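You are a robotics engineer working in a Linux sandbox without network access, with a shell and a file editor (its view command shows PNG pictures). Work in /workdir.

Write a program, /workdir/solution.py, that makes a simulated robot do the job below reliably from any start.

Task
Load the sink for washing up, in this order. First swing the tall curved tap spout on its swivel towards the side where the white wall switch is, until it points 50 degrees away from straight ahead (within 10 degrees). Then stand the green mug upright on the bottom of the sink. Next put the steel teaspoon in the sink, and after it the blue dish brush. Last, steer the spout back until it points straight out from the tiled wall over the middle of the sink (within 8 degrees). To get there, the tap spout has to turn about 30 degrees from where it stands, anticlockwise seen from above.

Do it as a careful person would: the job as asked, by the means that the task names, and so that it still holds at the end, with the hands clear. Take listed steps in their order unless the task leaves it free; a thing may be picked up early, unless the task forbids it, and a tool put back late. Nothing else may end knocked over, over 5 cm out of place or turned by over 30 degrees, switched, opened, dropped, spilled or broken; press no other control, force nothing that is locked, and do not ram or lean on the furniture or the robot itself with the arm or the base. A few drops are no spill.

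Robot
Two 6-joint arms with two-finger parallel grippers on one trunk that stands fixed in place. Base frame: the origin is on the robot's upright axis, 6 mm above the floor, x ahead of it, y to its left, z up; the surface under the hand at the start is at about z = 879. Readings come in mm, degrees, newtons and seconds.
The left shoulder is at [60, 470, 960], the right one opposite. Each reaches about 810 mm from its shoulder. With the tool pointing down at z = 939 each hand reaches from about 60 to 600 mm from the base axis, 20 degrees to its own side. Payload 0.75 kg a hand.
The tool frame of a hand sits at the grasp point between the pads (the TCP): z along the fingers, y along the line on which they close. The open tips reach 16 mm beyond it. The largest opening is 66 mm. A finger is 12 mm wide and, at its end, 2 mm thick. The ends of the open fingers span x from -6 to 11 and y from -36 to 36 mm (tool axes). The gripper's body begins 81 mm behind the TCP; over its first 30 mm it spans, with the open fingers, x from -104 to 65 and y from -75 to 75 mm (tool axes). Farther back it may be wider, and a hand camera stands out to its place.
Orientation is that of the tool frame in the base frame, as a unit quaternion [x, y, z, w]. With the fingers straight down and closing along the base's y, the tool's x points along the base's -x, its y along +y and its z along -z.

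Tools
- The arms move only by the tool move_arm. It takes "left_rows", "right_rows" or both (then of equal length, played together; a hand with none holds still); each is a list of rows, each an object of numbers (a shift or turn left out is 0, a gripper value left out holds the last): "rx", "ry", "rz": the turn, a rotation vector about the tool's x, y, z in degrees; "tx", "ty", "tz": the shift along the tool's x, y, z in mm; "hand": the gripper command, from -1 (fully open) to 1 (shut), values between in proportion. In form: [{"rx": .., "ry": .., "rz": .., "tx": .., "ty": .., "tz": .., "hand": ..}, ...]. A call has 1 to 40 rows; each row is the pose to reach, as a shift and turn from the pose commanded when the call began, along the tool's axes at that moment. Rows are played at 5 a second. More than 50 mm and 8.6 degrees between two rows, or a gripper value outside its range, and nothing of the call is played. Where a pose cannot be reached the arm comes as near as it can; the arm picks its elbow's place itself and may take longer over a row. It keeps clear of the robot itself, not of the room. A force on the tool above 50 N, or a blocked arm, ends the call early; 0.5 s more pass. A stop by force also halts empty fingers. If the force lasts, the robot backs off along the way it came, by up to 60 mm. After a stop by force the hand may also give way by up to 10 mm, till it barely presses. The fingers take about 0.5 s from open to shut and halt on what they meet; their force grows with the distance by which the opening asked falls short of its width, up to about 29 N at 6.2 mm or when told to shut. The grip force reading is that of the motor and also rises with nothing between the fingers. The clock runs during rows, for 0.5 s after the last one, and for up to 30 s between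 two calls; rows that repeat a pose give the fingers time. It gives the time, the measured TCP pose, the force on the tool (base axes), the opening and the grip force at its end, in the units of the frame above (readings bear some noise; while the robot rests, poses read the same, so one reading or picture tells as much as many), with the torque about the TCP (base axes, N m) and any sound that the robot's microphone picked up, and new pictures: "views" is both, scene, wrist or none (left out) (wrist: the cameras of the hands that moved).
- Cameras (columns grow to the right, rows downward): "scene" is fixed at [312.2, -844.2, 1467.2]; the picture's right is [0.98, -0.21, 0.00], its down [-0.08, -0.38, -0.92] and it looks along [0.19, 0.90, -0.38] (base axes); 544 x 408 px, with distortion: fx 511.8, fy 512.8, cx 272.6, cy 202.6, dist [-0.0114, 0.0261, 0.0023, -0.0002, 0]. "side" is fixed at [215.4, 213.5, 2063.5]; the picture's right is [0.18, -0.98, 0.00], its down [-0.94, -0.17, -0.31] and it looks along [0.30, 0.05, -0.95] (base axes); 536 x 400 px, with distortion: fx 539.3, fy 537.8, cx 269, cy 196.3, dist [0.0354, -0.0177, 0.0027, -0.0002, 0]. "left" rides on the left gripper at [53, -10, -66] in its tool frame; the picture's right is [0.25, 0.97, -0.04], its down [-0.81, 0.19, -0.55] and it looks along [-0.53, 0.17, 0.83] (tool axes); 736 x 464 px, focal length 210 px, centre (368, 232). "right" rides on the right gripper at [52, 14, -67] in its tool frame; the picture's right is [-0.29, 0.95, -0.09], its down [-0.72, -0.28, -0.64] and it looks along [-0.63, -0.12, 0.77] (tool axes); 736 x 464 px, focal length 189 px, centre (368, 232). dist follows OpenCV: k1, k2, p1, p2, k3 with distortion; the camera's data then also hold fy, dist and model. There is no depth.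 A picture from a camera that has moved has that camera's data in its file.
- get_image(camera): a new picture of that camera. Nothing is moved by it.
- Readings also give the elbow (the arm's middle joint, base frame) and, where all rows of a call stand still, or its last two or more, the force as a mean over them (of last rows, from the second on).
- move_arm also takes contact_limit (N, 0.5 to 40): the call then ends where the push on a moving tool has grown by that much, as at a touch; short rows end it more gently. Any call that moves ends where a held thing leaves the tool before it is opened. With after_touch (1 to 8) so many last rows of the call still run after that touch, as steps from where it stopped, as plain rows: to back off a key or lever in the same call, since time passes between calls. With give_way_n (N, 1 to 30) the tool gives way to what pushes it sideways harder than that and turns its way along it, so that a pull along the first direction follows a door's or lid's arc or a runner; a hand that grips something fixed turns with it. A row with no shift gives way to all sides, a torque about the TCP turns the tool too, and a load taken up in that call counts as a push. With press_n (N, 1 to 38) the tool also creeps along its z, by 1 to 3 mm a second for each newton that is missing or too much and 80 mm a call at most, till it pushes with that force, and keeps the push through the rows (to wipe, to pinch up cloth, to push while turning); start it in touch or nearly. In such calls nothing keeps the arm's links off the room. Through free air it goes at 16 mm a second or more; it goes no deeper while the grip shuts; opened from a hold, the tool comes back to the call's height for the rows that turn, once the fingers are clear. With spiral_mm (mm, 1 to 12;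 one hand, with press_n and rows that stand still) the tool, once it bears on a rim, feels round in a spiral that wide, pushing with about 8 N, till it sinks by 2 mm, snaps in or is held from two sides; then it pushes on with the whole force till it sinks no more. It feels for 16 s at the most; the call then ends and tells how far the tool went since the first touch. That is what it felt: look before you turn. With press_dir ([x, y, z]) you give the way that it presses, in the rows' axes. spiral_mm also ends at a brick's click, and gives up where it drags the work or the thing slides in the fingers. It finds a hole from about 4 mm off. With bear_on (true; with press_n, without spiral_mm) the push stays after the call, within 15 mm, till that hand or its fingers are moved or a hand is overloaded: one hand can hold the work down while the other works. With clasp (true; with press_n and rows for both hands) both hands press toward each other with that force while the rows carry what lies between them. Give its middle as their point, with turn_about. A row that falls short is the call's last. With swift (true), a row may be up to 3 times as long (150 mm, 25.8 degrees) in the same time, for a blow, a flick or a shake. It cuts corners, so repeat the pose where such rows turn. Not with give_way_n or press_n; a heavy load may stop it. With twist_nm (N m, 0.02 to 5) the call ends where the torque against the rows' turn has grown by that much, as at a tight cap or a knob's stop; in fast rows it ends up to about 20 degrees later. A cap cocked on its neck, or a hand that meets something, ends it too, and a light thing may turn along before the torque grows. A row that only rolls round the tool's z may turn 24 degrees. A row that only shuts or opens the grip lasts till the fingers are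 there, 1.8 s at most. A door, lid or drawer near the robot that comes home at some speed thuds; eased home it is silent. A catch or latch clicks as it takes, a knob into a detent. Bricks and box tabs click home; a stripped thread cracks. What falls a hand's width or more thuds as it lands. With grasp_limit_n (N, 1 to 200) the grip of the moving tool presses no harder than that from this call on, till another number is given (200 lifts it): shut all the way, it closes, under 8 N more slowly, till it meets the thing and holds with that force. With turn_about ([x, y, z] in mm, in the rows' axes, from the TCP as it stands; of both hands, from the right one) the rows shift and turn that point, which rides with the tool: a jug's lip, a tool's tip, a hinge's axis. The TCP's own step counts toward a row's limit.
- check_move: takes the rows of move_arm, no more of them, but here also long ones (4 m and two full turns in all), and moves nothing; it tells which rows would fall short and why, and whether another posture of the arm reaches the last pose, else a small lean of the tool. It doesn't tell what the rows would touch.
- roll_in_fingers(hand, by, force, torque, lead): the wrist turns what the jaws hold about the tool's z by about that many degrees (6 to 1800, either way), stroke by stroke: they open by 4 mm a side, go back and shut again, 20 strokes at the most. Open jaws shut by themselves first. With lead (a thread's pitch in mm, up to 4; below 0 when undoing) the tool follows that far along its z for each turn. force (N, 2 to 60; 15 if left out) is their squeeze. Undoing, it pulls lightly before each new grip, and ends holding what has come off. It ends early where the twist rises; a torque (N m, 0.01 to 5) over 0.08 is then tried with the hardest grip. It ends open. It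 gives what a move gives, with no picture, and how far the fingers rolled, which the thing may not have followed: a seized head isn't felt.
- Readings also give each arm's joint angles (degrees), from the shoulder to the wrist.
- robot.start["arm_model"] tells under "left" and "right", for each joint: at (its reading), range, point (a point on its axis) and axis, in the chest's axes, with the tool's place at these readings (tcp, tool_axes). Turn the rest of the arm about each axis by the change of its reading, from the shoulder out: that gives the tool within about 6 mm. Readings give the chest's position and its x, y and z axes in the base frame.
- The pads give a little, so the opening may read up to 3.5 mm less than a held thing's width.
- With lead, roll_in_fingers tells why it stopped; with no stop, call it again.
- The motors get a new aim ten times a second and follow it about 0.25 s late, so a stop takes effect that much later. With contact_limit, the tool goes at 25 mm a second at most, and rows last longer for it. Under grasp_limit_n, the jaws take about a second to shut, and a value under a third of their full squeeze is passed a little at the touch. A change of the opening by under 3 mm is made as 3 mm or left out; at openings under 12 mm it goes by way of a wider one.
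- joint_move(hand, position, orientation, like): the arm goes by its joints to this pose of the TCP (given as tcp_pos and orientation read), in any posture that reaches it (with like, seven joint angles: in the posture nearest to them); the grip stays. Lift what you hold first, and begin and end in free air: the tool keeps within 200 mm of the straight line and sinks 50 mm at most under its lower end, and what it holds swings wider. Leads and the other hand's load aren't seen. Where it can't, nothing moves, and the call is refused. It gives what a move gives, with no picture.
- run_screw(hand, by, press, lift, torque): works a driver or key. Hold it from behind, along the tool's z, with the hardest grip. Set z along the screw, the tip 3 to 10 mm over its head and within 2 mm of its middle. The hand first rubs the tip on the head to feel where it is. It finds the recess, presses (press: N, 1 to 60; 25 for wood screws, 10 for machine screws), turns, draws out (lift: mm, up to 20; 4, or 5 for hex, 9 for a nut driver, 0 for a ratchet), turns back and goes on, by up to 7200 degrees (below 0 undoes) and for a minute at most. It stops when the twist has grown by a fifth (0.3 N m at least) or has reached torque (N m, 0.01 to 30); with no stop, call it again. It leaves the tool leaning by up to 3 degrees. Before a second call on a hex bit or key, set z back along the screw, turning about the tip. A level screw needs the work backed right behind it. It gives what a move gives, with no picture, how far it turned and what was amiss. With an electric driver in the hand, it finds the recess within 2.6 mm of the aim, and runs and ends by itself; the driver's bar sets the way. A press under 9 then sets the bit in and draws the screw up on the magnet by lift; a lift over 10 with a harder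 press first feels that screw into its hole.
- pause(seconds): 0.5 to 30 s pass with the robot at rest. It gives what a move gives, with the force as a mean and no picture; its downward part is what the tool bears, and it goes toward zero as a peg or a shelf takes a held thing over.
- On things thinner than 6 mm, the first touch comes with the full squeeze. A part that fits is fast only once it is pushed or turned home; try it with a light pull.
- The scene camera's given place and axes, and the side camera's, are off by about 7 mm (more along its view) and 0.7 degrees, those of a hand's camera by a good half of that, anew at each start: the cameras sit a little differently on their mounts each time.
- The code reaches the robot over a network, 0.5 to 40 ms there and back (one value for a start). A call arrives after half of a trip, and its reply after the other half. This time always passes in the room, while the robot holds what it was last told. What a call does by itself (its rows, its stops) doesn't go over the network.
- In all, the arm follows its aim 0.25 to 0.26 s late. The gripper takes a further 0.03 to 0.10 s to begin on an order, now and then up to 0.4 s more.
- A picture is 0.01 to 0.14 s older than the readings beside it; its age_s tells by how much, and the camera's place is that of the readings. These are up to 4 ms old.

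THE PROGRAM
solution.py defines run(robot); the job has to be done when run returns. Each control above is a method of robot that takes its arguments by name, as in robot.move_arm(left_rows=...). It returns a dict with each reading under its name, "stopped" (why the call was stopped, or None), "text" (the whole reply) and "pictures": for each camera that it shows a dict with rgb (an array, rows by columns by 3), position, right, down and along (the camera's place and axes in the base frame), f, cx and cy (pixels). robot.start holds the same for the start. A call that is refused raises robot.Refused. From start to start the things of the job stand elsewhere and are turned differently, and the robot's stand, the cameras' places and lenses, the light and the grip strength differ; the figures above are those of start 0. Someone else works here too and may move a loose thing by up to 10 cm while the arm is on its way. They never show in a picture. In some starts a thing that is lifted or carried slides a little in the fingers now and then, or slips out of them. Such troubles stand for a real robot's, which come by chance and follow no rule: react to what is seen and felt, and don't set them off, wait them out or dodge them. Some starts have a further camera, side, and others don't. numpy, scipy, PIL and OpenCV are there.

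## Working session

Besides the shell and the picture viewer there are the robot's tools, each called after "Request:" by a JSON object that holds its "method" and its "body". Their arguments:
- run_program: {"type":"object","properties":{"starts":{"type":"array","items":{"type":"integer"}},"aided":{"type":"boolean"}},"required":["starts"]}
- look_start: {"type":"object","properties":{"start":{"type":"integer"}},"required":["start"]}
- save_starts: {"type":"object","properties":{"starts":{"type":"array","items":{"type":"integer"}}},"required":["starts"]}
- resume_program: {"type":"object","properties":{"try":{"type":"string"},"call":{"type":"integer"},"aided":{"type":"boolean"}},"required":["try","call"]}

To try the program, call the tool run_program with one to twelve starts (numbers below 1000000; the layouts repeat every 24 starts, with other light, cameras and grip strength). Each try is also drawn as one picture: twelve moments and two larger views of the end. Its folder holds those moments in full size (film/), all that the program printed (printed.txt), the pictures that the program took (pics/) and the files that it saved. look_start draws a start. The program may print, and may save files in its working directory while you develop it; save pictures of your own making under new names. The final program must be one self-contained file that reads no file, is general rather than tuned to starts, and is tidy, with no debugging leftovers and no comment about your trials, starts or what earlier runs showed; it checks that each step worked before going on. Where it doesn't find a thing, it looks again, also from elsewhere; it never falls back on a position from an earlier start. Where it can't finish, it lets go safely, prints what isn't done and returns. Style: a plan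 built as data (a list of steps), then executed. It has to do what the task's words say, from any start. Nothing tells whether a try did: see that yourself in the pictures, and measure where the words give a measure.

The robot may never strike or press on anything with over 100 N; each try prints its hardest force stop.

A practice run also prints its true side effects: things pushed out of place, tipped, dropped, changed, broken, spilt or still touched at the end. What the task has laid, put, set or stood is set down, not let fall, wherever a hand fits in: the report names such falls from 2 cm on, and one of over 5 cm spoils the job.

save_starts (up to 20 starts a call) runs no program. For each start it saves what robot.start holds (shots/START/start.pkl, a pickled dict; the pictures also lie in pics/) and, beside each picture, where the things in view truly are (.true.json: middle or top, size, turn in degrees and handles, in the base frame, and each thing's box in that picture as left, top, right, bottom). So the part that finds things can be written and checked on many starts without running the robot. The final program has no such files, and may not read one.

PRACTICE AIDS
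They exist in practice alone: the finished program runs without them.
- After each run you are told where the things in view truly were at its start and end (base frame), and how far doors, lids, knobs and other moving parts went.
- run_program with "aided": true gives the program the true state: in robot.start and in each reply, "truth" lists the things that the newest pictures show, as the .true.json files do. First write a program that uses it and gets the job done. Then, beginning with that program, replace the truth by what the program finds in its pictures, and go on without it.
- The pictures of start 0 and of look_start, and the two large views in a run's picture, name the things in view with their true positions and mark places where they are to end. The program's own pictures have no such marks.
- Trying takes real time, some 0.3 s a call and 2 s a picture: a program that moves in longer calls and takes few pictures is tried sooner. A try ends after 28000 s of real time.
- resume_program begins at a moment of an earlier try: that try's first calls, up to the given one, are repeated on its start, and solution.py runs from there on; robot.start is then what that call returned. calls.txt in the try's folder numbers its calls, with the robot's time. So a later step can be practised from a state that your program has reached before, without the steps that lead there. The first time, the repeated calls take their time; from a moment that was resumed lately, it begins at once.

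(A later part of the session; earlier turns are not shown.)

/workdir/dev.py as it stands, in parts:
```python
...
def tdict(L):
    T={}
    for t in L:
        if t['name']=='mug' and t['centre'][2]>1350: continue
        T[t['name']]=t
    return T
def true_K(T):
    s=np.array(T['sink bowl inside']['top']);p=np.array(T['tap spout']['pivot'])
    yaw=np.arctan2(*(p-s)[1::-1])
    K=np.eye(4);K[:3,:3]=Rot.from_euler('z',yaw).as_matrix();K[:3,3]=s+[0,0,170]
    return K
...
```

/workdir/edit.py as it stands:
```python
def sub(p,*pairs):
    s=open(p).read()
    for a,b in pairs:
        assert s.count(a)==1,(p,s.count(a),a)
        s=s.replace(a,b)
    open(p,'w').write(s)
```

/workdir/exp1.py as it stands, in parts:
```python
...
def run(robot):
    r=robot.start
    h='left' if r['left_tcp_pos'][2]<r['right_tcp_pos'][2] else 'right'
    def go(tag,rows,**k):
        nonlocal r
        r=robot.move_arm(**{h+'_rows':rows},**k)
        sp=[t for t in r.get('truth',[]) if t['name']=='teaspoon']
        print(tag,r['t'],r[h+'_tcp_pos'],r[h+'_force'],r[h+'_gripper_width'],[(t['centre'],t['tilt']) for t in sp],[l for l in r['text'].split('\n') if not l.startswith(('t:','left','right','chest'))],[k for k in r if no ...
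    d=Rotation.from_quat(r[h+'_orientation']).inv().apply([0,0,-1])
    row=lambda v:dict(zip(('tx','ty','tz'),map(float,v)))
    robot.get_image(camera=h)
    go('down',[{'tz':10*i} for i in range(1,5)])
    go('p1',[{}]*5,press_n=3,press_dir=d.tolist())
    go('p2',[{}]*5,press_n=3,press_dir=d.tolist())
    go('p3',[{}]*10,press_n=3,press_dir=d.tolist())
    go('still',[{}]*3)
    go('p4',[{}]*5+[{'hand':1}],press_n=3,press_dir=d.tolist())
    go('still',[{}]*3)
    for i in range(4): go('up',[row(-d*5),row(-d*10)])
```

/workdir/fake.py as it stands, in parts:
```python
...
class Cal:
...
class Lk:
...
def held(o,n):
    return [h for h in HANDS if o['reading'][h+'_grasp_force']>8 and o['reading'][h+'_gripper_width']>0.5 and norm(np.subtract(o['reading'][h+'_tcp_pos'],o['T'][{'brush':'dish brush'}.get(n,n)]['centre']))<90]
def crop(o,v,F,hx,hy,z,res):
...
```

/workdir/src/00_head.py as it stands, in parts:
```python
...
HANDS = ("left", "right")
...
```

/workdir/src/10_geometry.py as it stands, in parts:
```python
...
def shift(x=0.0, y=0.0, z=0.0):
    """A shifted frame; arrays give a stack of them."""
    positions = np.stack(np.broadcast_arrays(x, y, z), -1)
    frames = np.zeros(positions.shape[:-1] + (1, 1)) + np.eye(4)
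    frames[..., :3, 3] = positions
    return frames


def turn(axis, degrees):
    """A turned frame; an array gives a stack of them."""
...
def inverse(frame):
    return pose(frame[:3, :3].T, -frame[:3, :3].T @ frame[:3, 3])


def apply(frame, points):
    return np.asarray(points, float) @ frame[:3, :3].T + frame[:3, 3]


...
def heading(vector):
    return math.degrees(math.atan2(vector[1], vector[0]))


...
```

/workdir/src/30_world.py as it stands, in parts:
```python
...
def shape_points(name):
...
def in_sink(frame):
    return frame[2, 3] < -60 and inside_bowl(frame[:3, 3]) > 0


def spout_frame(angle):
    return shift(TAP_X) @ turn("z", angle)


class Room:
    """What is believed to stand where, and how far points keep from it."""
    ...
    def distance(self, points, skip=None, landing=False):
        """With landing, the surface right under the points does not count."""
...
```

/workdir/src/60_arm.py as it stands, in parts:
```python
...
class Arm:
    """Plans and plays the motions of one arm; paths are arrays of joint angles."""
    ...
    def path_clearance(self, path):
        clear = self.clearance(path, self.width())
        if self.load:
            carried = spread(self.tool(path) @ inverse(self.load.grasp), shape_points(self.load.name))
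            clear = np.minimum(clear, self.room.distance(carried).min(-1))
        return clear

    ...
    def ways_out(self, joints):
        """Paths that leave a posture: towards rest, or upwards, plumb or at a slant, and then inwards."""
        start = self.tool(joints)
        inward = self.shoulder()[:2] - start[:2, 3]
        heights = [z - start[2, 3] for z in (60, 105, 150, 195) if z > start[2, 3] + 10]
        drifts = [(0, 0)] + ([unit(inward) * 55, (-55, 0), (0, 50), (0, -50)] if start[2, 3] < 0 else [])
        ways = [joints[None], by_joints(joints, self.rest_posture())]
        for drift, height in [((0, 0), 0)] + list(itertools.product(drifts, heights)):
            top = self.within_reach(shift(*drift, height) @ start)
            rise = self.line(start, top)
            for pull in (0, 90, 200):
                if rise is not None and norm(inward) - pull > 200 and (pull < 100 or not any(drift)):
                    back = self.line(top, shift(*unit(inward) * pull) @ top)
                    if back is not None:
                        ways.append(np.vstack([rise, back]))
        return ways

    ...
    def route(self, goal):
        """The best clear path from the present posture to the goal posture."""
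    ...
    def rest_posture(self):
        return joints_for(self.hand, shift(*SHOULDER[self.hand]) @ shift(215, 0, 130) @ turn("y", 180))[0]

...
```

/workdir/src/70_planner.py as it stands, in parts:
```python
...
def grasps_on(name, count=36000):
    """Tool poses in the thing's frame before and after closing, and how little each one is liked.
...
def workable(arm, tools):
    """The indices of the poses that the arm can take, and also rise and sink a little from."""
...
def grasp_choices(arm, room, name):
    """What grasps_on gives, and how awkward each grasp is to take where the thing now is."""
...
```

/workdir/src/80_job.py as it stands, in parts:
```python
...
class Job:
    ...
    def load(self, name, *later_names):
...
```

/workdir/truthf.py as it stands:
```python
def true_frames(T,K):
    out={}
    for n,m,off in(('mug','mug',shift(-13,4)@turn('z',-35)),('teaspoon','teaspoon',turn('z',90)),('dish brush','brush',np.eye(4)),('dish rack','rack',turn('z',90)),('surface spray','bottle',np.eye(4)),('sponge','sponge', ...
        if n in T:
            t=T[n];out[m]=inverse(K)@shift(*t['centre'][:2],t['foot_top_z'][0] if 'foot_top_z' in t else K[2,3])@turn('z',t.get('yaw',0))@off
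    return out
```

```bash
cd /workdir && cat > t.py <<'E'
from fake import *
import subprocess
for f in sorted(glob.glob('runs/*/dbg.txt')):
    if 'left the tool' not in open(f).read(): continue
    p=f.replace('dbg.txt','log.pkl')
    if not os.path.exists(p): print(f,'nolog');continue
    log=pickle.load(open(p,'rb'))
    T={}
    for n,k,r in log[:30]: T.update({t['name']:t for t in r.get('truth') or []})
    K=true_K(T);last=None
    for i,(n,k,r) in enumerate(log):
        if r.get('stopped') and 'left the tool' in r['stopped']:
            h='left' if 'left_rows' in k else 'right'
            print(f,i,r['stopped'][:22],'from',apply(inverse(K),last[h+'_tcp_pos']).round(),'w',last[h+'_gripper_width'],'f',last[h+'_grasp_force'],'to',apply(inverse(K),r[h+'_tcp_pos']).round(),'dt',round(r['t']-last['t'],1),'w',r[h+'_gripper_width'])
        if 't' in r and 'left_tcp_pos' in r:last=r
E
python3 -c "import os" ; sed -i 's/^import subprocess/import os/' t.py; python3 t.py
```

```text
runs/014_start55/dbg.txt 146 stopped in row 5 (righ from [-265.   -1.   18.] w 7.2 f 33.4 to [-264.    0.   47.] dt 1.9 w 0.0
runs/014_start55/dbg.txt 162 stopped in row 6 (righ from [-266.   -2.   18.] w 7.5 f 32.7 to [-262.    1.   54.] dt 2.0 w 0.0
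runs/015_start60/dbg.txt 131 stopped in row 6 (righ from [-279.  198.   49.] w 7.4 f 32.8 to [-228.  159.   61.] dt 2.7 w 0.0
runs/015_start64/dbg.txt 75 stopped in row 7 (left from [ 13. 359.  42.] w 7.8 f 32.9 to [ -1. 244.  69.] dt 3.1 w 0.0
runs/015_start65/dbg.txt 148 stopped in row 12 (rig from [-267.  137.   45.] w 7.3 f 33.1 to [-68.  38.  63.] dt 3.8 w 0.0
runs/015_start70/dbg.txt 82 stopped in row 6 (left from [  4. 347.  16.] w 7.8 f 33.3 to [  5. 346.  58.] dt 2.1 w 0.0
runs/016_start82/dbg.txt 77 stopped in row 6 (righ from [-236.  132.  108.] w 5.1 f 21.7 to [-204.  112.  154.] dt 2.7 w 0.0
runs/018_start84/dbg.txt 126 stopped in row 7 (left from [-123.  456.   52.] w 7.9 f 20.3 to [-140.  426.   98.] dt 2.7 w 0.0
runs/018_start87/dbg.txt 116 stopped in row 7 (righ from [-263.  168.   48.] w 7.9 f 23.0 to [-169.  112.   66.] dt 3.0 w 0.0
runs/018_start94/dbg.txt 84 stopped in row 6 (left from [ 10. 343.  44.] w 7.2 f 28.3 to [-13. 337.  92.] dt 2.2 w 0.0
```

```bash
cd /workdir && cat inh.py slides.py truthf.py; cat > t.py <<'E'
from fake import *
log=pickle.load(open('runs/018_start87/log.pkl','rb'))
for i in range(110,119):
    n,k,r=log[i]
    print(i,n,{a:(b if not isinstance(b,list) or len(b)<4 else len(b)) for a,b in k.items()},[t for t in r.get('truth') or [] if t['name']=='teaspoon'])
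E
python3 t.py
```

```text
from fake import *
log=pickle.load(open(f'runs/{sys.argv[1]}/log.pkl','rb'))
for i,(n,k,r) in enumerate(log):
    if n!='move_arm':continue
    h=[x for x in HANDS if x+'_rows' in k][0];T=tdict(r['truth'])
    if r[h+'_grasp_force']<8 or r[h+'_gripper_width']<0.3:continue
    for m in('mug','teaspoon','dish brush'):
        if m in T and m in sys.argv[2:] and norm(np.subtract(T[m]['centre'],r[h+'_tcp_pos']))<90:print(i,f"{r['t']:.0f}",m,np.subtract(T[m]['centre'],r[h+'_tcp_pos']),T[m]['tilt'],T[m]['foot_top_z'],r[h+'_gripper_width'],r[h+'_grasp_force'])
import sys,re,glob
import numpy as np
for d in sorted(glob.glob(f'runs/{sys.argv[1]}/dbg.txt')):
    o=d[5:-8]+': ';name=None;z0=None
    for l in open(d):
        w=l.split()
        if w[2]=='plan':name=w[3];z0=None;lean=w[7]
        m=re.search(r'tcp \[(.*?)\]',l)
        if '>>' in l and 'left the' in l:o+=f'{name[0]}LOST '
        if m and name:
            z=float(m.group(1).split()[2]);wd=float(w[-1])
            if z<-60:z+=170
            if z0 is None and (w[2]=='open_to' and w[4]=='0' or w[2]=='touch_down'):z0,w0=z,wd
            elif w[2]=='rise':w0=wd
            elif w[2]=='touch_down':o+=f'{name[0]}{z-z0:+.0f}({w0:.0f}>{wd:.0f}) ';name=None
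    print(o)
def true_frames(T,K):
    out={}
    for n,m,off in(('mug','mug',shift(-13,4)@turn('z',-35)),('teaspoon','teaspoon',turn('z',90)),('dish brush','brush',np.eye(4)),('dish rack','rack',turn('z',90)),('surface spray','bottle',np.eye(4)),('sponge','sponge',np.eye(4))):
        if n in T:
            t=T[n];out[m]=inverse(K)@shift(*t['centre'][:2],t['foot_top_z'][0] if 'foot_top_z' in t else K[2,3])@turn('z',t.get('yaw',0))@off
    return out
110 get_image {'camera': 'right'} [{'name': 'teaspoon', 'centre': [274.0, 56.0, 880.0], 'size': [28.0, 135.0, 7.0], 'yaw': -5.0, 'tilt': 0, 'foot_top_z': [877.0, 884.0]}]
111 move_arm {'right_rows': 6, 'press_n': 4.5, 'press_dir': [0.12727672967330744, -0.10021476348305756, 0.9867915865387705]} [{'name': 'teaspoon', 'centre': [274.0, 56.0, 880.0], 'size': [28.0, 135.0, 7.0], 'yaw': -5.0, 'tilt': 0, 'foot_top_z': [877.0, 884.0]}]
112 move_arm {'right_rows': 5, 'press_n': 4.5, 'press_dir': [0.12727672967330744, -0.10021476348305756, 0.9867915865387705]} [{'name': 'teaspoon', 'centre': [274.0, 56.0, 880.0], 'size': [28.0, 135.0, 7.0], 'yaw': -5.0, 'tilt': 0, 'foot_top_z': [877.0, 884.0]}]
113 move_arm {'right_rows': 9, 'press_n': 4.5, 'press_dir': [0.12727672967330744, -0.10021476348305756, 0.9867915865387705]} [{'name': 'teaspoon', 'centre': [284.0, 55.0, 880.0], 'size': [28.0, 135.0, 7.0], 'yaw': -11.0, 'tilt': 0, 'foot_top_z': [877.0, 884.0]}]
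114 move_arm {'right_rows': 6} [{'name': 'teaspoon', 'centre': [282.0, 57.0, 911.0], 'size': [28.0, 135.0, 7.0], 'yaw': -11.0, 'tilt': 1, 'foot_top_z': [907.0, 915.0]}]
115 joint_move {'hand': 'right', 'position': [278.41518000535, 50.98492844918677, 953.626361122911], 'orientation': 4, 'like': 7} [{'name': 'teaspoon', 'centre': [282.0, 58.0, 909.0], 'size': [28.0, 135.0, 7.0], 'yaw': -11.0, 'tilt': 1, 'foot_top_z': [906.0, 913.0]}]
116 move_arm {'right_rows': 22} [{'name': 'teaspoon', 'centre': [424.0, 24.0, 710.0], 'size': [28.0, 135.0, 7.0], 'yaw': 5.0, 'tilt': 179, 'foot_top_z': [705.0, 715.0]}]
117 move_arm {'right_rows': [{'hand': -1.0}, {}]} [{'name': 'teaspoon', 'centre': [424.0, 24.0, 710.0], 'size': [28.0, 135.0, 7.0], 'yaw': 5.0, 'tilt': 179, 'foot_top_z': [705.0, 715.0]}]
118 move_arm {'right_rows': 22} [{'name': 'teaspoon', 'centre': [424.0, 24.0, 710.0], 'size': [28.0, 135.0, 7.0], 'yaw': 5.0, 'tilt': 179, 'foot_top_z': [705.0, 715.0]}]
```

```bash
cd /workdir && ls runs | wc -l; ls runs/*/log.pkl | wc -l; df -h . | tail -1; cat > grips.py <<'E'
from fake import *
import os,re
rows=[]
for p in sorted(glob.glob(f'runs/{sys.argv[1]}/log.pkl')):
    log=pickle.load(open(p,'rb'))
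    dbg={int(l.split()[0]):l for l in open(p.replace('log.pkl','dbg.txt')) if ' rise ' in l}
    T={}
    for n,k,r in log[:30]: T.update({t['name']:t for t in r.get('truth') or []})
    try:K=true_K(T)
    except: continue
    for i,(n,k,r) in enumerate(log):
        if n=='move_arm' and 'press_n' in k:
            h='left' if 'left_rows' in k else 'right'
            if any('hand' in x for x in k[h+'_rows']) and r[h+'_gripper_width']>1:
                o=f"{p[5:-8]} L{int(p[14:-8])%24} {i} {h[0]} w{r[h+'_gripper_width']} f{r[h+'_grasp_force']:.0f}"
                R=Rotation.from_quat(r[h+'_orientation']).as_matrix()
                o+=f" roll{math.degrees(math.asin(R[2,1])):+.0f} lean{math.degrees(math.asin(R[2,0])):+.0f} | "
                for j in range(i,min(i+9,len(log))):
                    r2=log[j][2];t=[t for t in r2.get('truth') or [] if t['name']=='teaspoon']
                    if 'left_tcp_pos' not in r2:break
                    if j in dbg and t:
                        F=true_frames({'teaspoon':t[0]},K)['teaspoon'];tcp=np.array(re.search(r'tcp \[(.*?)\]',dbg[j]).group(1).split(),float)+K[:3,:3].T@R[:,2]*16
                        o+=f"@{apply(inverse(F),tcp)[0]:+.0f} "
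                    o+=f"{r2[h+'_gripper_width']:.1f}/{t[0]['tilt'] if t else '?'} "
                    if r2.get('stopped'):o+='LOST';break
                    if r2[h+'_gripper_width']>15:break
                print(o)
E
python3 grips.py '01[4-8]*'
```

```text
79
71
/dev/vda        252G  7.5G   74G  10% /
014_start52 L4 102 l w7.4 f33 roll+4 lean-26 | 7.4/0 7.4/0 @-2 7.4/0 7.4/2 7.4/1 7.4/2 7.4/2 7.4/1 24.2/0 
014_start52 L4 127 r w7.4 f33 roll-3 lean-1 | 7.4/0 7.4/0 @-6 7.4/0 7.4/1 7.4/1 7.4/1 7.4/1 7.4/1 24.0/0 
014_start53 L5 104 l w7.8 f33 roll+3 lean-31 | 7.8/1 7.8/1 @-0 7.8/1 7.8/1 7.8/1 7.8/1 7.8/0 7.8/1 7.8/0 
014_start53 L5 131 r w7.8 f33 roll-6 lean-12 | 7.8/1 7.8/1 @-12 7.8/2 7.8/1 7.8/2 7.8/2 7.8/2 21.1/0 
014_start54 L6 83 l w7.4 f33 roll-4 lean-3 | 7.4/1 7.4/1 @-9 7.4/2 7.4/2 7.4/2 7.4/1 7.4/1 24.4/0 
014_start54 L6 107 r w8.0 f33 roll+3 lean-10 | 8.0/0 8.0/0 @-11 8.0/0 8.0/1 8.0/1 8.0/1 8.0/1 23.0/0 
014_start55 L7 122 l w7.0 f33 roll-1 lean-16 | 7.0/0 7.0/0 @-6 7.0/0 6.7/0 6.7/1 6.7/0 23.8/0 
014_start55 L7 145 r w7.2 f33 roll+0 lean+6 | 7.2/1 0.0/0 LOST
014_start55 L7 161 r w7.5 f33 roll+2 lean+10 | 7.5/0 0.0/0 LOST
014_start55 L7 176 r w7.0 f33 roll-0 lean+5 | 7.0/0 7.0/0 @+2 7.0/0 6.7/2 6.7/2 6.7/1 6.7/1 23.8/0 
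014_start57 L9 115 l w7.3 f33 roll+3 lean-3 | 7.3/0 7.3/0 @-3 7.3/0 7.3/0 7.3/0 7.3/0 7.3/0 24.1/0 
014_start57 L9 140 r w7.6 f33 roll-5 lean+2 | 7.6/0 7.6/1 @-5 7.6/0 7.6/1 7.6/1 7.6/0 7.6/0 22.4/0 
014_start58 L10 97 l w7.4 f23 roll+2 lean-2 | 7.4/0 7.4/0 @-7 7.4/0 6.8/3 6.8/3 6.8/0 6.8/0 23.7/0 
014_start58 L10 126 r w7.8 f23 roll-0 lean+0 | 7.8/0 7.8/1 @-6 7.8/1 7.8/1 7.8/1 7.8/1 7.8/1 23.8/0 
014_start59 L11 91 l w6.8 f27 roll-2 lean-32 | 6.8/2 6.8/2 @-3 6.8/2 6.8/2 6.8/2 6.8/2 6.8/2 23.1/0 
014_start59 L11 115 r w7.5 f27 roll-3 lean-1 | 7.5/0 7.5/0 @-8 7.5/0 7.5/2 7.5/2 7.4/1 7.4/1 22.6/0 
014_start61 L13 109 l w7.1 f32 roll-1 lean+15 | 7.1/0 7.1/0 @+1 7.1/0 7.1/12 7.1/0 7.1/0 7.3/0 7.3/0 24.4/0 
014_start61 L13 135 r w7.1 f33 roll-2 lean+3 | 7.1/0 7.1/0 @-5 7.1/0 7.1/1 7.1/1 7.1/1 7.1/1 24.1/0 
014_start62 L14 67 l w6.3 f34 roll+1 lean-37 | 6.3/1 6.3/1 @+2 6.3/1 6.3/0 6.3/0 6.3/0 6.3/0 23.7/0 
014_start62 L14 89 l w7.2 f33 roll+2 lean+1 | 7.2/0 7.2/0 @-5 7.2/0 7.2/0 7.2/1 7.2/0 7.2/0 7.2/0 22.8/0 
015_start51 L3 90 l w7.2 f33 roll+0 lean-7 | 7.2/1 7.2/0 @-4 7.2/1 7.2/1 7.0/1 7.0/1 7.2/2 23.6/0 
015_start56 L8 100 l w7.5 f26 roll-1 lean-2 | 7.5/0 7.5/0 @-5 7.5/0 7.2/1 7.2/1 7.2/0 7.2/0 23.4/0 
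015_start56 L8 125 r w7.5 f26 roll-1 lean-12 | 7.5/0 7.5/0 @-1 7.5/0 7.5/2 7.5/2 7.5/2 7.5/2 24.6/0 
015_start60 L12 103 l w7.4 f33 roll-1 lean+3 | 7.4/0 7.0/1 @+1 7.0/1 7.0/2 7.0/2 7.0/1 7.0/1 23.7/0 
015_start60 L12 128 r w7.4 f33 roll-2 lean-11 | 7.4/0 7.4/0 @-2 7.4/0 0.0/0 LOST
015_start60 L12 148 r w7.4 f33 roll-1 lean-5 | 7.4/0 7.0/0 @-2 7.0/0 7.0/1 7.0/1 7.0/1 7.0/1 24.1/0 
015_start63 L15 75 l w7.5 f30 roll-3 lean-1 | 7.5/0 7.5/1 @+1 7.5/1 7.5/2 7.5/2 7.5/0 7.5/0 24.0/0 
015_start63 L15 99 r w7.5 f29 roll+2 lean-2 | 7.5/1 7.2/1 @-6 7.2/1 7.2/2 7.2/2 7.2/1 7.5/1 24.3/0 
015_start64 L16 72 l w7.8 f33 roll+2 lean+1 | 7.8/0 7.8/1 @-5 7.8/0 0.0/0 LOST
015_start64 L16 90 l w7.8 f33 roll+1 lean+1 | 7.8/0 7.8/0 @-5 7.8/0 7.0/4 7.0/4 7.0/1 7.0/0 7.0/0 24.2/0 
015_start65 L17 103 l w7.1 f33 roll+2 lean-14 | 7.1/0 7.1/0 @-3 7.1/0 6.7/1 6.7/1 6.7/1 6.7/1 6.7/1 23.7/0 
015_start65 L17 145 r w7.3 f33 roll+1 lean-14 | 7.3/0 7.3/1 @-2 7.3/1 0.0/0 LOST
015_start65 L17 169 r w7.1 f33 roll+5 lean-15 | 7.1/1 7.1/1 @+2 7.1/2 7.1/2 7.1/2 6.9/1 6.9/1 21.4/0 
015_start66 L18 149 l w7.8 f22 roll+1 lean-11 | 7.8/1 7.8/1 @-1 7.8/1 7.8/1 7.8/1 7.8/1 7.8/1 23.5/0 
015_start67 L19 72 l w7.9 f28 roll+1 lean-9 | 7.9/0 7.7/0 @-4 7.7/0 7.7/1 7.7/1 7.7/1 7.7/0 23.8/0 
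015_start67 L19 97 r w7.6 f28 roll+2 lean-1 | 7.6/0 7.6/1 @-3 7.6/0 7.6/2 7.6/2 7.6/0 7.6/0 23.0/0 
015_start68 L20 70 l w7.0 f33 roll+1 lean+4 | 7.0/0 7.0/1 @-3 7.0/1 6.4/2 6.4/2 6.4/1 6.4/1 23.8/0 
015_start68 L20 94 r w7.2 f33 roll-4 lean-14 | 7.2/1 7.2/1 @+1 7.2/1 7.2/1 7.2/1 7.2/1 7.2/1 7.2/1 24.1/0 
015_start69 L21 98 l w7.6 f33 roll+2 lean+5 | 7.6/1 7.6/0 @-3 7.6/1 7.6/4 7.6/0 7.6/0 7.6/0 7.6/0 24.2/0 
015_start69 L21 124 r w7.4 f33 roll-2 lean-16 | 7.4/1 7.4/1 @-8 7.4/1 7.4/2 7.4/2 7.4/0 7.4/0 24.2/0 
015_start70 L22 81 l w7.8 f33 roll-2 lean-12 | 7.8/0 0.0/0 LOST
015_start70 L22 99 l w7.8 f33 roll-2 lean-12 | 7.8/0 7.8/0 @-4 7.8/0 7.8/1 7.8/1 7.8/0 7.8/1 23.2/0 
015_start70 L22 124 r w7.4 f33 roll+1 lean-5 | 7.4/0 7.4/1 @-5 7.4/1 7.2/2 7.2/2 7.2/0 7.2/0 24.1/0 
015_start71 L23 101 l w7.5 f33 roll+4 lean-18 | 7.5/0 7.5/1 @-3 7.5/0 7.5/0 7.5/1 7.5/1 7.5/1 24.4/0 
015_start71 L23 130 r w7.3 f33 roll-3 lean+1 | 7.3/1 7.3/1 @-7 7.3/1 7.3/0 7.3/0 7.3/0 7.3/0 21.4/0 
016_start72 L0 68 l w7.8 f24 roll-3 lean+3 | 7.8/1 7.8/1 @-6 7.8/1 7.8/3 7.8/3 7.8/1 7.8/1 21.8/0 
016_start73 L1 117 l w7.5 f22 roll-0 lean-2 | 7.5/0 7.2/0 @-3 7.2/1 7.2/0 7.2/0 7.2/0 7.2/0 23.7/0 
016_start73 L1 141 r w7.2 f23 roll+1 lean+0 | 7.2/0 7.2/1 @+0 7.2/0 7.2/3 7.2/3 7.2/0 7.2/0 23.7/0 
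016_start74 L2 76 l w7.6 f34 roll-1 lean+2 | 7.6/0 7.6/1 @-6 7.6/0 7.6/1 7.6/1 7.6/1 7.6/0 23.0/0 
016_start75 L3 69 l w7.3 f32 roll-2 lean-9 | 7.3/1 7.3/1 @-6 7.3/1 7.3/1 7.3/1 7.3/1 7.3/1 24.3/0 
016_start76 L4 106 l w7.4 f33 roll+4 lean-26 | 7.4/0 7.4/0 @+0 7.4/0 7.4/2 7.4/2 7.4/0 7.4/0 24.1/0 
016_start76 L4 143 r w7.4 f33 roll-4 lean+3 | 7.4/1 7.4/0 @-5 7.4/1 7.4/1 7.4/1 7.4/1 7.4/1 23.0/0 
016_start79 L7 106 l w7.6 f25 roll-2 lean-17 | 7.6/1 7.6/1 @-11 7.6/1 7.4/1 7.4/1 7.4/1 7.4/0 7.4/0 24.5/0 
016_start79 L7 132 r w7.6 f25 roll+1 lean+13 | 7.6/2 7.6/1 @-4 7.6/1 7.6/2 7.6/2 7.6/1 7.6/1 23.6/0 
016_start80 L8 107 l w7.3 f25 roll-0 lean-3 | 7.3/0 7.3/1 @-4 7.3/0 6.8/1 6.8/1 6.8/0 6.8/0 23.1/0 
016_start80 L8 132 r w7.0 f25 roll-0 lean-9 | 7.0/1 7.0/1 @+0 7.0/1 7.0/2 7.0/2 7.0/2 7.0/1 23.1/0 
016_start81 L9 110 l w7.0 f33 roll+3 lean+0 | 7.0/0 7.0/1 @-2 7.0/1 7.0/2 7.0/2 7.0/2 7.0/3 7.0/2 7.0/0 
016_start81 L9 142 r w7.5 f33 roll-5 lean+4 | 7.5/0 7.5/0 @-8 7.5/1 7.5/2 7.5/1 7.5/1 7.5/0 7.5/0 23.2/0 
016_start82 L10 119 l w7.8 f22 roll-3 lean+1 | 7.8/0 7.8/0 @-5 7.8/0 7.8/1 7.8/1 7.8/1 7.8/1 23.5/0 
016_start82 L10 143 r w7.5 f22 roll-3 lean-10 | 7.5/2 7.5/2 @-7 7.5/2 7.5/1 7.5/1 7.5/1 7.5/1 23.5/0 
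016_start83 L11 74 l w7.2 f33 roll-0 lean+25 | 7.2/2 7.2/2 @-3 7.2/2 7.2/21 7.2/1 7.2/1 7.3/0 7.3/0 23.8/0 
016_start83 L11 119 r w7.1 f33 roll+1 lean+6 | 7.1/2 7.1/2 @-3 7.1/2 7.1/3 7.1/3 7.1/1 7.1/1 23.9/0 
017_start66 L18 87 l w8.2 f21 roll-3 lean-5 | 8.2/0 8.0/1 @-4 8.0/0 8.0/1 8.0/1 8.0/1 8.2/1 8.2/1 24.0/0 
017_start77 L5 111 l w7.7 f30 roll+4 lean-30 | 7.7/3 7.7/2 @-1 7.7/2 7.7/2 7.7/2 7.7/2 7.7/3 7.7/3 23.6/0 
017_start77 L5 141 r w7.3 f31 roll+2 lean-5 | 7.3/2 7.3/2 @-8 7.3/2 7.3/3 7.3/3 7.3/3 7.3/3 23.5/0 
017_start78 L6 78 l w6.8 f33 roll-2 lean+1 | 6.8/0 6.8/1 @-3 6.8/0 6.8/1 6.8/1 6.8/1 6.8/1 24.1/0 
017_start78 L6 106 r w7.6 f33 roll+2 lean-12 | 7.6/0 7.6/1 @-4 7.6/1 7.6/0 7.6/0 7.6/0 7.6/0 24.5/0 
017_start85 L13 111 l w7.3 f29 roll-0 lean+22 | 7.3/0 7.0/0 @+3 7.0/0 7.0/18 7.0/1 7.0/1 7.0/2 7.0/0 7.0/0 
017_start85 L13 138 r w7.5 f29 roll-2 lean-5 | 7.5/0 7.5/0 @-5 7.5/0 7.5/0 7.5/0 7.5/0 7.5/0 24.2/0 
017_start86 L14 84 l w6.8 f33 roll-2 lean-22 | 6.8/1 6.8/1 @-3 6.8/1 6.8/0 6.8/0 6.8/0 6.8/1 23.2/0 
018_start84 L12 123 l w7.9 f21 roll-1 lean-3 | 7.9/0 7.9/0 @-6 7.9/1 0.0/179 LOST
018_start84 L12 150 l w7.9 f22 roll-1 lean-1 | 7.9/179 7.9/179 @+8 7.9/178 7.9/179 7.9/179 7.9/179 7.9/179 24.1/179 
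018_start84 L12 175 r w7.9 f21 roll-2 lean-20 | 7.9/178 7.6/178 @+2 7.6/178 7.6/178 7.6/178 7.6/179 7.6/179 24.1/179 
018_start87 L15 89 l w7.2 f23 roll+0 lean+29 | 7.2/0 7.2/0 @-2 7.2/0 7.0/2 7.0/2 7.0/1 7.0/1 22.8/0 
018_start87 L15 113 r w8.2 f23 roll+5 lean-7 | 8.2/0 7.9/1 @-10 7.9/1 0.0/179 LOST
018_start88 L16 72 l w7.9 f25 roll+2 lean-5 | 7.9/1 7.7/1 @-4 7.7/1 7.7/1 7.6/2 7.6/1 7.6/1 23.6/0 
018_start89 L17 105 l w7.4 f22 roll+3 lean-14 | 7.4/0 7.4/1 @-7 7.4/0 7.4/1 7.4/1 7.4/0 7.4/0 22.2/0 
018_start89 L17 130 r w7.4 f23 roll+5 lean-13 | 7.4/0 7.4/0 @-5 7.4/0 7.4/2 7.4/2 7.4/1 7.4/1 22.6/0 
018_start91 L19 72 l w7.6 f28 roll+1 lean-8 | 7.6/0 7.6/0 @-2 7.6/0 7.6/1 7.6/1 7.6/1 7.6/1 23.7/0 
018_start91 L19 118 r w7.6 f28 roll+4 lean-21 | 7.6/0 7.6/1 @-11 7.6/1 7.6/1 7.6/1 7.6/0 7.6/0 24.1/0 
018_start92 L20 76 l w7.4 f33 roll+1 lean+4 | 7.4/1 7.4/1 @-10 7.4/1 7.4/2 7.4/2 7.4/1 7.4/1 24.0/0 
018_start92 L20 105 r w7.0 f33 roll-1 lean-20 | 7.0/0 7.0/0 @-7 7.0/0 7.0/1 7.0/1 7.0/1 7.0/0 24.0/0 
018_start93 L21 90 l w7.0 f30 roll-2 lean+0 | 7.0/2 7.0/2 @-4 7.0/2 7.0/1 7.0/1 7.0/1 7.0/1 24.1/0 
018_start93 L21 119 r w7.6 f30 roll-1 lean+3 | 7.6/0 7.6/1 @-7 7.6/0 7.4/3 7.4/3 7.4/1 7.4/1 24.1/0 
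018_start94 L22 81 l w7.4 f30 roll-2 lean-17 | 7.4/0 7.2/0 @+4 7.2/0 0.0/179 LOST
018_start94 L22 101 l w7.9 f29 roll-3 lean-6 | 7.9/179 7.7/179 @+7 7.7/179 7.6/178 7.6/178 7.6/179 7.6/179 24.1/179 
018_start94 L22 125 r w7.7 f29 roll-1 lean-6 | 7.7/179 7.7/179 @+6 7.7/179 7.7/179 7.7/179 7.7/178 7.7/178 23.8/179 
018_start95 L23 186 l w7.8 f20 roll+4 lean-18 | 7.8/0 7.8/0 @-2 7.8/1 7.8/1 7.8/1 7.8/0 7.8/0 23.8/0 
018_start95 L23 215 r w7.6 f20 roll-1 lean+2 | 7.6/0 7.6/0 @-7 7.6/0 7.6/1 7.6/1 7.6/1 7.6/1 21.8/0 
```

```bash
cd /workdir && python3 slides.py '01[3-8]*'
```

```text
014_start51: 
014_start52: m+0(4>4) m+0(5>5) t-1(7>7) t+2(7>7) b+3(21>21) 
014_start53: m-0(3>3) m+1(5>5) t-2(8>8) t-1(8>8) b-2(19>19) 
014_start54: m-1(4>4) t+0(7>7) t-3(8>8) b-2(14>14) 
014_start55: m+0(4>4) m+1(5>5) t+0(7>7) tLOST tLOST t-1(7>7) b-1(20>20) 
014_start56: 
014_start57: m+1(5>5) m+1(5>5) t-1(7>7) t+2(8>8) b-1(14>14) 
014_start58: m+1(4>4) m+0(4>4) t-1(7>7) t+0(8>8) b-0(18>18) 
014_start59: m-0(5>5) t+4(7>7) t-2(8>7) b-1(19>19) 
014_start60: 
014_start61: m+1(4>4) m+0(5>5) t+1(7>7) t-0(7>7) b-0(17>17) 
014_start62: m-2(4>4) t+2(6>6) t-3(7>7) b+2(20>20) 
015_start51: m-1(4>4) t-1(7>7) b-0(14>14) b-0(19>19) 
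015_start56: m+1(5>5) m-1(5>5) t+1(8>7) t-1(8>8) b-1(21>21) 
015_start60: m-0(4>4) m+3(5>5) t+0(7>7) tLOST t-1(7>7) b-0(17>17) 
015_start63: m+1(5>5) t-4(8>8) t-1(7>8) b-1(17>17) 
015_start64: m+1(4>4) tLOST t-0(8>7) b-1(15>15) 
015_start65: m-0(5>5) m+2(5>5) t-2(7>7) tLOST t-0(7>7) b+0(18>18) 
015_start66: m+2(5>5) t+2(8>8) b+1(21>21) b+0(21>21) 
015_start67: m-0(5>5) t+2(8>8) t-2(8>8) b-1(17>17) 
015_start68: m+6(4>4) t+2(7>6) t-5(7>7) b-2(22>22) 
015_start69: m+2(4>4) t+3(8>8) t+3(7>7) b-1(18>18) 
015_start70: m+2(5>5) tLOST t+0(8>8) t+1(7>7) b+1(15>15) 
015_start71: m+23(4>3) m+3(5>5) t-0(8>8) t+2(7>7) b-2(16>16) 
016_start72: m+2(5>5) t+1(8>8) b-2(17>17) b-0(17>17) 
016_start73: m+3(5>5) m-1(4>4) t+1(7>7) t+0(7>7) b-1(18>18) 
016_start74: m+1(5>5) t+0(8>8) b-1(14>14) 
016_start75: m-3(5>5) t-1(7>7) b-1(17>16) b+1(22>22) 
016_start76: m-0(4>4) m+0(4>4) t-0(7>7) t-0(7>7) b-1(18>18) 
016_start77: m-0(4>4) m+0(5>5) 
016_start78: 
016_start79: m+3(5>5) m+6(4>4) t-0(8>7) t+0(8>8) b-1(20>19) 
016_start80: m+2(4>4) m+0(5>4) t+2(7>7) t-1(7>7) b-1(15>15) 
016_start81: m+1(5>5) m+1(5>5) t-1(7>7) t-1(8>8) b-2(19>18) 
016_start82: m+1(5>5) mLOST m-1(4>4) t-1(8>8) t-2(8>8) b+0(16>15) 
016_start83: m-0(5>5) t+3(7>7) t-3(7>7) b-1(19>19) 
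017_start66: m-1(5>5) t+2(8>8) b+1(20>20) b+0(17>17) 
017_start77: m-1(4>4) m-0(5>5) t-2(8>8) t-1(7>7) b-1(13>13) 
017_start78: m+0(4>4) t-0(7>7) t-3(8>8) b-2(17>17) 
017_start84: 
017_start85: m+1(4>4) m+0(5>5) t-0(7>7) t+0(8>8) b-1(18>18) 
017_start86: m-2(5>5) t-2(7>7) b+2(17>17) 
018_start84: m+0(4>4) m-0(5>5) tLOST t+1(8>8) t+1(8>8) b-1(21>21) 
018_start87: m+2(4>4) t-3(7>7) tLOST b-2(19>19) 
018_start88: m+11(4>4) t+0(8>8) b+2(16>14) b-2(19>19) 
018_start89: m-2(4>4) m+0(5>5) t-1(7>7) t-1(7>7) b-1(19>19) 
018_start90: 
018_start91: m+0(4>4) t+2(8>8) t-2(8>8) b-1(15>15) 
018_start92: m+1(4>4) t+1(7>7) t-3(7>7) b-4(16>16) 
018_start93: m+4(5>5) t+3(7>7) t+4(8>7) b-2(18>18) 
018_start94: m+5(4>4) tLOST t+0(8>8) t+0(8>8) b+2(18>18) 
018_start95: m+0(5>5) m+2(4>4) t-1(8>8) t+1(8>8) b+1(17>17) 
```

```bash
cd /workdir && cat reach_test.py; cat monte.py; cat dev.py | head -40; grep -h "plan " runs/01[68]*/dbg.txt | grep -- "-170" | awk '{print $4,$5,$6,$8,$10}' | sort | head -70
```

```text
from fake import *
import multiprocessing as mp
log=pickle.load(open('runs/016_start77/log.pkl','rb'));st=log[0][2];T={t['name']:t for t in st['truth']};K=true_K(T);del log
name=sys.argv[1]
def one(d):
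    o=f'{d}: '
    for phi in range(0,360 if name=='mug' else 180,60 if name=='mug' else 30):
        room=Room();del room.frames['unexplored'];room.frames['spout']=spout_frame(50)
        arms=[Arm(h,Lk(st),Cal(K),room) for h in HANDS];sh=arms[name=='brush'].shoulder();a0=4 if name=='brush' else -14
        room.frames[name]=shift(sh[0],sh[1])@turn('z',a0)@shift(d)@turn('z',phi)
        t=choose_transfer(arms,room,name,[])
        if t is None:o+='  --  | ';continue
        g=room.frames[name]@t.take;a=t.arm
        o+=f"{math.degrees(math.acos(-g[2,2])):.0f}/{math.degrees(math.asin(g[2,1])):.0f}/{step_between(t.take,t.grasp)[5]:.0f} r{a.solve(g)[1]:.0f}"
        try:
            a.aim=a.rest_posture();a.route(a.solve(a.within_reach(g@shift(z=-HOVER)))[0])
            del room.frames[name];a.load=Load(name,t.grasp,5);a.aim=a.solve(shift(z=25)@g)[0];a.route(a.solve(shift(z=25)@t.target@t.grasp)[0])
        except Setback:o+=' NOROUTE'
        o+=' | '
    return o
with mp.Pool(2) as p:print('\n'.join(p.map(one,list(map(int,sys.argv[2:])),1)))
"""kinematic dry run of the whole job with moved and dropped things"""
from fake import *
exec(open('src/80_job.py').read())
import multiprocessing as mp,io
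cv2.setNumThreads(1)
def one(seed):
    global recognise,recognise_spout,Calibration,DICE
    DICE=np.random.default_rng(seed+999)
    R=np.random.default_rng(seed);st,T=load(seed%40);K=true_K(T);F=true_frames(T,K);K=shift(*R.uniform(-10,10,3))@K@turn('z',R.uniform(-1.5,1.5))
    F.setdefault('rack',shift(-25,-725));F.setdefault('bottle',shift(110,730));W={'spout':20.,'move':{n:R.random()<.6 for n in HANDLING},'ev':[]}
    for n in HANDLING:
        if n not in F:return f'{seed} skip'
    def free(n,G):
        r=Room();r.frames={k:v for k,v in F.items() if k!=n};P=apply(G,shape_points(n));return r.distance(P,None,True).min()>8 and G[0,3]>-285
    def play(self,path,pace=0):
        path=np.vstack([self.aim,path])
        if self.load and pace==24 and R.random()<.12:
            q=path[R.integers(len(path))];G=self.tool(q)@inverse(self.load.grasp);G=shift(*surface_under(G[:3,3]))@turn('z',heading(G[:3,0]))
            if free(self.load.name,G):
                F[self.load.name]=G;self.aim=q;self.trail=[];self.w=0;W['ev'].append(f'drop {self.load.name} {G[:3,3].round()}');raise Setback('dropped')
        self.trail=self.trail[-2:]+[path];self.aim=path[-1]
        if self.load:G=self.tool()@inverse(self.load.grasp);F[self.load.name]=shift(*surface_under(G[:3,3]))@turn('z',heading(G[:3,0]))
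        if pace==8:W['spout']=heading(np.array([TAP_X,0,0])-(self.tool()@shift(z=-8))[:3,3])
    def open_to(self,w):self.w=w or (20 if self.tool()[2,3]>150 else 8)
    def touch_down(self,limit):self.aim=self.solve(self.within_reach(shift(z=-(26 if self.load else 16))@self.tool()))[0]
    def press(self,rows):self.w=8
    Arm.w=66;Arm.play=play;Arm.open_to=open_to;Arm.touch_down=touch_down;Arm.press=press;Arm.anchor=Arm.settle=lambda s:0;Arm.width=lambda s:s.w
    Arm.joints=lambda s:s.aim if hasattr(s,'aim') else s.link.joints(s.hand)
    Cal.start_from=lambda s,v:400;Calibration=lambda:Cal(K);Lookout.snap=lambda s,c:c
    recognise_spout=lambda v:(W['spout'],1)
    def recognise(room,n,views,spots,radius):
        if radius==120 and W['move'].get(n) and R.random()<.5 and F[n][2,3]>-20:
            for _ in range(20):
                a=R.uniform(0,6.28);G=shift(*np.array([np.cos(a),np.sin(a)])*R.uniform(40,100))@F[n]@turn('z',R.uniform(-15,15))
                if free(n,G) and inside_bowl(apply(G,shape_points(n))).max()<-15:F[n]=G;W['move'][n]=False;W['ev'].append(f'move {n} {G[:2,3].round()}|{heading(G[:3,0]):.0f}');break
        return F[n],(4*len(views) if n in F and min(norm((F[n][:3,3]-s)[:2]) for s in spots)<radius else 0)
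    F.setdefault('sponge',shift(-200,540))
    class Rob:start=dict(st,pictures={})
    out=io.StringIO();t0=time.time()
    with contextlib.redirect_stdout(out):run(Rob)
    L=[l.split(': ',1)[-1] for l in out.getvalue().split('\n')[:-1] if 'not where' not in l and 'dropped' not in l]
    return f'{seed} ok' if len(L)==1 and 'All' in L[0] else f"\n{seed} {list(dict.fromkeys(L))} {W['ev']}\n"
if __name__=='__main__':
    with mp.Pool(2,maxtasksperchild=1) as p:
        for r in p.imap_unordered(one,eval(sys.argv[1])):print(r,end='; ',flush=True)
import pickle,json,numpy as np,cv2,os,glob
from scipy.spatial.transform import Rotation as Rot
from mont import mont
np.set_printoptions(precision=1,suppress=True,linewidth=160)
def load(s):
    st=pickle.load(open(f'shots/{s}/start.pkl','rb'))
    return st,tdict(json.load(open(f'shots/{s}/pics/000_scene.true.json'))['things'])
def tdict(L):
    T={}
    for t in L:
        if t['name']=='mug' and t['centre'][2]>1350: continue
        T[t['name']]=t
    return T
def true_K(T):
    s=np.array(T['sink bowl inside']['top']);p=np.array(T['tap spout']['pivot'])
    yaw=np.arctan2(*(p-s)[1::-1])
    K=np.eye(4);K[:3,:3]=Rot.from_euler('z',yaw).as_matrix();K[:3,3]=s+[0,0,170]
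    return K
def proj(c,P):
    Q=(P-c['position'])@np.array([c['right'],c['down'],c['along']]).T
    x,y=Q[...,0]/Q[...,2],Q[...,1]/Q[...,2]
    if 'dist' in c:
        k1,k2,p1,p2,k3=c['dist'];r=x*x+y*y;g=1+k1*r+k2*r*r+k3*r**3
        x,y=x*g+2*p1*x*y+p2*(r+2*x*x),y*g+p1*(r+2*y*y)+2*p2*x*y
    return np.stack([c['cx']+c['f']*x,c['cy']+c.get('fy',c['f'])*y],-1)
def ap(T,P): return np.asarray(P)@T[:3,:3].T+T[:3,3]
def sample(c,P):
    uv=proj(c,P).astype(np.float32)-0.5
    return cv2.remap(np.ascontiguousarray(c['rgb'][...,::-1]),uv[...,0],uv[...,1],cv2.INTER_CUBIC)
brush left (-30,-116,-170|151) 14 0.4
brush left (16,120,-170|-23) 7 1.3
brush left (17,-99,-170|25) 2 0.2
brush right (-12,-101,-170|20) 18 2.1
brush right (-19,-118,-170|11) 8 0.8
brush right (-2,-104,-170|-153) 5 0.5
brush right (-34,21,-170|-122) 14 1.3
brush right (-36,-59,-170|-32) 10 4.4
brush right (-59,5,-170|57) 6 0.8
brush right (-66,-20,-170|-122) 8 1.1
brush right (18,-114,-170|-148) 10 1.2
brush right (20,-74,-170|-20) 11 0.9
brush right (24,-93,-170|27) 4 0.5
brush right (25,-107,-170|-152) 11 0.9
brush right (28,-74,-170|63) 11 2.8
brush right (3,-114,-170|172) 5 0.4
brush right (38,-84,-170|42) 9 0.6
brush right (48,-85,-170|50) 21 1.3
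brush right (53,-86,-170|-134) 12 1.7
mug left (-105,26,-170|101) 1 1.0
mug left (-45,148,-170|-116) 5 3.3
mug left (-57,150,-170|-17) 11 2.8
mug left (-62,153,-170|-165) 13 4.7
mug left (-64,-106,-170|-68) 0 0.1
mug left (-98,93,-170|9) 9 4.5
mug left (-99,126,-170|123) 2 1.0
mug left (43,125,-170|-4) 2 0.2
mug left (55,142,-170|29) 0 0.0
mug right (-63,45,-170|-174) 2 0.4
mug right (-66,110,-170|124) 5 1.0
mug right (-68,72,-170|19) 10 1.5
mug right (-69,77,-170|168) 12 2.6
mug right (-69,89,-170|-148) 6 0.6
mug right (-70,87,-170|43) 7 1.4
mug right (-75,-147,-170|139) 6 0.6
mug right (-79,81,-170|1) 5 0.8
mug right (-82,115,-170|16) 4 0.2
mug right (-86,146,-170|-135) 2 0.6
mug right (40,134,-170|10) 18 5.0
mug right (61,-148,-170|76) 7 2.2
teaspoon left (-58,63,-170|-167) 7 0.6
teaspoon left (-59,17,-170|-113) 4 0.9
teaspoon left (-62,22,-170|-64) 5 0.4
teaspoon left (47,89,-170|-15) 5 0.5
teaspoon right (-25,-111,-170|-131) 5 0.1
teaspoon right (-37,13,-170|80) 2 1.0
teaspoon right (-39,71,-170|32) 19 0.8
teaspoon right (-46,25,-170|-124) 19 0.7
teaspoon right (-51,-105,-170|162) 6 0.5
teaspoon right (-51,16,-170|50) 4 0.8
teaspoon right (-53,15,-170|-127) 19 1.5
teaspoon right (-56,40,-170|78) 6 0.5
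teaspoon right (-60,-118,-170|-148) 8 2.2
teaspoon right (-64,-32,-170|-116) 13 2.4
teaspoon right (-68,-93,-170|48) 13 0.6
teaspoon right (-71,-111,-170|161) 3 1.1
teaspoon right (-76,-100,-170|-141) 3 0.4
teaspoon right (-77,-102,-170|-135) 8 1.2
teaspoon right (-78,-67,-170|42) 4 1.0
teaspoon right (24,-107,-170|15) 2 0.3
teaspoon right (3,-115,-170|-126) 11 1.0
teaspoon right (43,-78,-170|-144) 6 0.3
```

```bash
cd /workdir && cp -r src old/src_018 && python3 - <<'E'
from edit import sub
sub('src/60_arm.py',("for z in (60, 105, 150, 195) if z > start[2, 3] + 10]","for z in (60, 105, 150, 195) if z > min(start[2, 3], 180) + 10]"),
("towards rest, or upwards, plumb or at a slant, and then inwards","towards rest, or to a travelling height, plumb or at a slant, and inwards"))
E
cat > mkstarts.py <<'E'
from fake import *
out=[]
for p in sorted(glob.glob('runs/01[5-8]*/log.pkl')):
    log=pickle.load(open(p,'rb'));T={}
    for n,k,r in log: T.update(tdict(r.get('truth') or []))
    K=true_K(T);st={k:v for k,v in log[0][2].items() if 'joint' in k or 'width' in k}
    out.append((p[5:-8],st,K,true_frames(T,K)))
pickle.dump(out,open('ends.pkl','wb'))
E
python3 mkstarts.py; cat > t.py <<'E'
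from fake import *
R=np.random.default_rng(0);bad=0;worst=[]
for name,st,K0,F in pickle.load(open('ends.pkl','rb')):
  for i in range(4):
    K=shift(*R.uniform(-20,20,3))@K0@turn('z',R.uniform(-2,2))
    for h in HANDS:
        a=Arm(h,Lk(st),Cal(K),Room())
        try:worst.append((round(a.path_clearance(a.route(a.rest_posture())).min()),name,h))
        except Setback:print(name,h,'FAIL')
print(sorted(worst)[:10])
E
time python3 t.py
```

```text
[(-30, '018_start87', 'left'), (-24, '016_start78', 'left'), (-19, '017_start78', 'left'), (-14, '016_start74', 'left'), (-11, '016_start81', 'left'), (-7, '017_start78', 'left'), (-5, '015_start66', 'right'), (-4, '016_start78', 'left'), (-1, '018_start87', 'left'), (2, '015_start63', 'left')]
real	0m9.113s
user	0m9.204s
sys	0m0.100s
```

```bash
cd /workdir && cat > cover.py <<'E'
from fake import *
import multiprocessing as mp
E=[e for e in pickle.load(open('ends.pkl','rb')) if 'mug' in e[3] and in_sink(e[3]['mug'])]
name=sys.argv[1];exec(sys.argv[2])
def scene(i):
    R=np.random.default_rng(i);n,st,K,F=E[i%len(E)]
    room=Room();del room.frames['unexplored'];room.frames['spout']=spout_frame(50)
    for m in ('rack','bottle','mug')+(('teaspoon',) if name=='brush' else ()):
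        if m in F and m!=name:room.frames[m]=F[m]
    while 1:
        G=shift(R.uniform(-165,90),R.uniform(-210,210),-170)@turn('z',R.uniform(0,360))
        if room.distance(apply(G,shape_points(name)),None,True).min()>3:break
    room.frames[name]=G
    return room,[Arm(h,Lk(st),Cal(K),room) for h in HANDS]
def one(i):
    room,arms=scene(i);G=room.frames[name]
    ok=lambda:any(np.isfinite(grasp_choices(a,room,name)[3]).any() for a in arms)
    if ok():return 0,G
    room.frames.pop('mug')
    if ok():return 1,G
    return (2 if any(len(workable(a,G@grasps_on(name)[0])) for a in arms) else 3),G
if __name__=='__main__':
    with mp.Pool(2) as p:r=p.map(one,range(200),4)
    print('ok, mug in way, wall, reach',np.bincount([x[0] for x in r],minlength=4))
    for k in (2,3):print(k,[(round(G[0,3]),round(G[1,3]),round(heading(G[:3,0]))) for c,G in r if c==k][:20])
E
time python3 cover.py teaspoon 'pass'; python3 cover.py teaspoon 'MIN_CLEARANCE=3'; python3 cover.py brush 'pass'
```

```text
ok, mug in way, wall, reach [159   9  12  20]
2 [(36, 155, 141), (-83, 78, -10), (44, 80, -1), (-112, 145, 51), (-90, 141, -34), (-124, 36, -63), (35, 120, -11), (-129, 128, -92), (-60, 200, -178), (-144, -100, 80), (69, 185, -14), (-88, 148, -152)]
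3 [(40, 129, -174), (56, 149, -68), (88, 121, 44), (58, 189, -168), (36, 140, -163), (76, -2, 135), (81, 101, 165), (13, 150, 150), (76, 148, 26), (79, 97, -65), (70, 144, -176), (84, 5, 130), (80, 114, -33), (75, 136, 179), (87, 118, -132), (69, 100, 136), (75, 151, 43), (70, 140, -28), (59, 154, -35), (39, 135, 31)]
ok, mug in way, wall, reach [160   8  11  21]
2 [(36, 155, 141), (-83, 78, -10), (44, 80, -1), (-112, 145, 51), (-90, 141, -34), (-124, 36, -63), (-129, 128, -92), (-60, 200, -178), (-144, -100, 80), (69, 185, -14), (-88, 148, -152)]
3 [(40, 129, -174), (56, 149, -68), (88, 121, 44), (58, 189, -168), (36, 140, -163), (76, -2, 135), (81, 101, 165), (13, 150, 150), (76, 148, 26), (79, 97, -65), (35, 120, -11), (70, 144, -176), (84, 5, 130), (80, 114, -33), (75, 136, 179), (87, 118, -132), (69, 100, 136), (75, 151, 43), (70, 140, -28), (59, 154, -35)]
ok, mug in way, wall, reach [180   6   3  11]
2 [(-44, 157, 170), (77, -30, -71), (29, -191, 1)]
3 [(90, 64, 84), (86, 69, 59), (44, 89, 148), (53, 76, 116), (82, 72, -61), (82, -15, -87), (81, -78, 116), (24, 68, 143), (69, 100, 136), (82, 84, 118), (73, 57, 110)]
real	0m40.834s
user	1m15.451s
sys	0m5.355s
```

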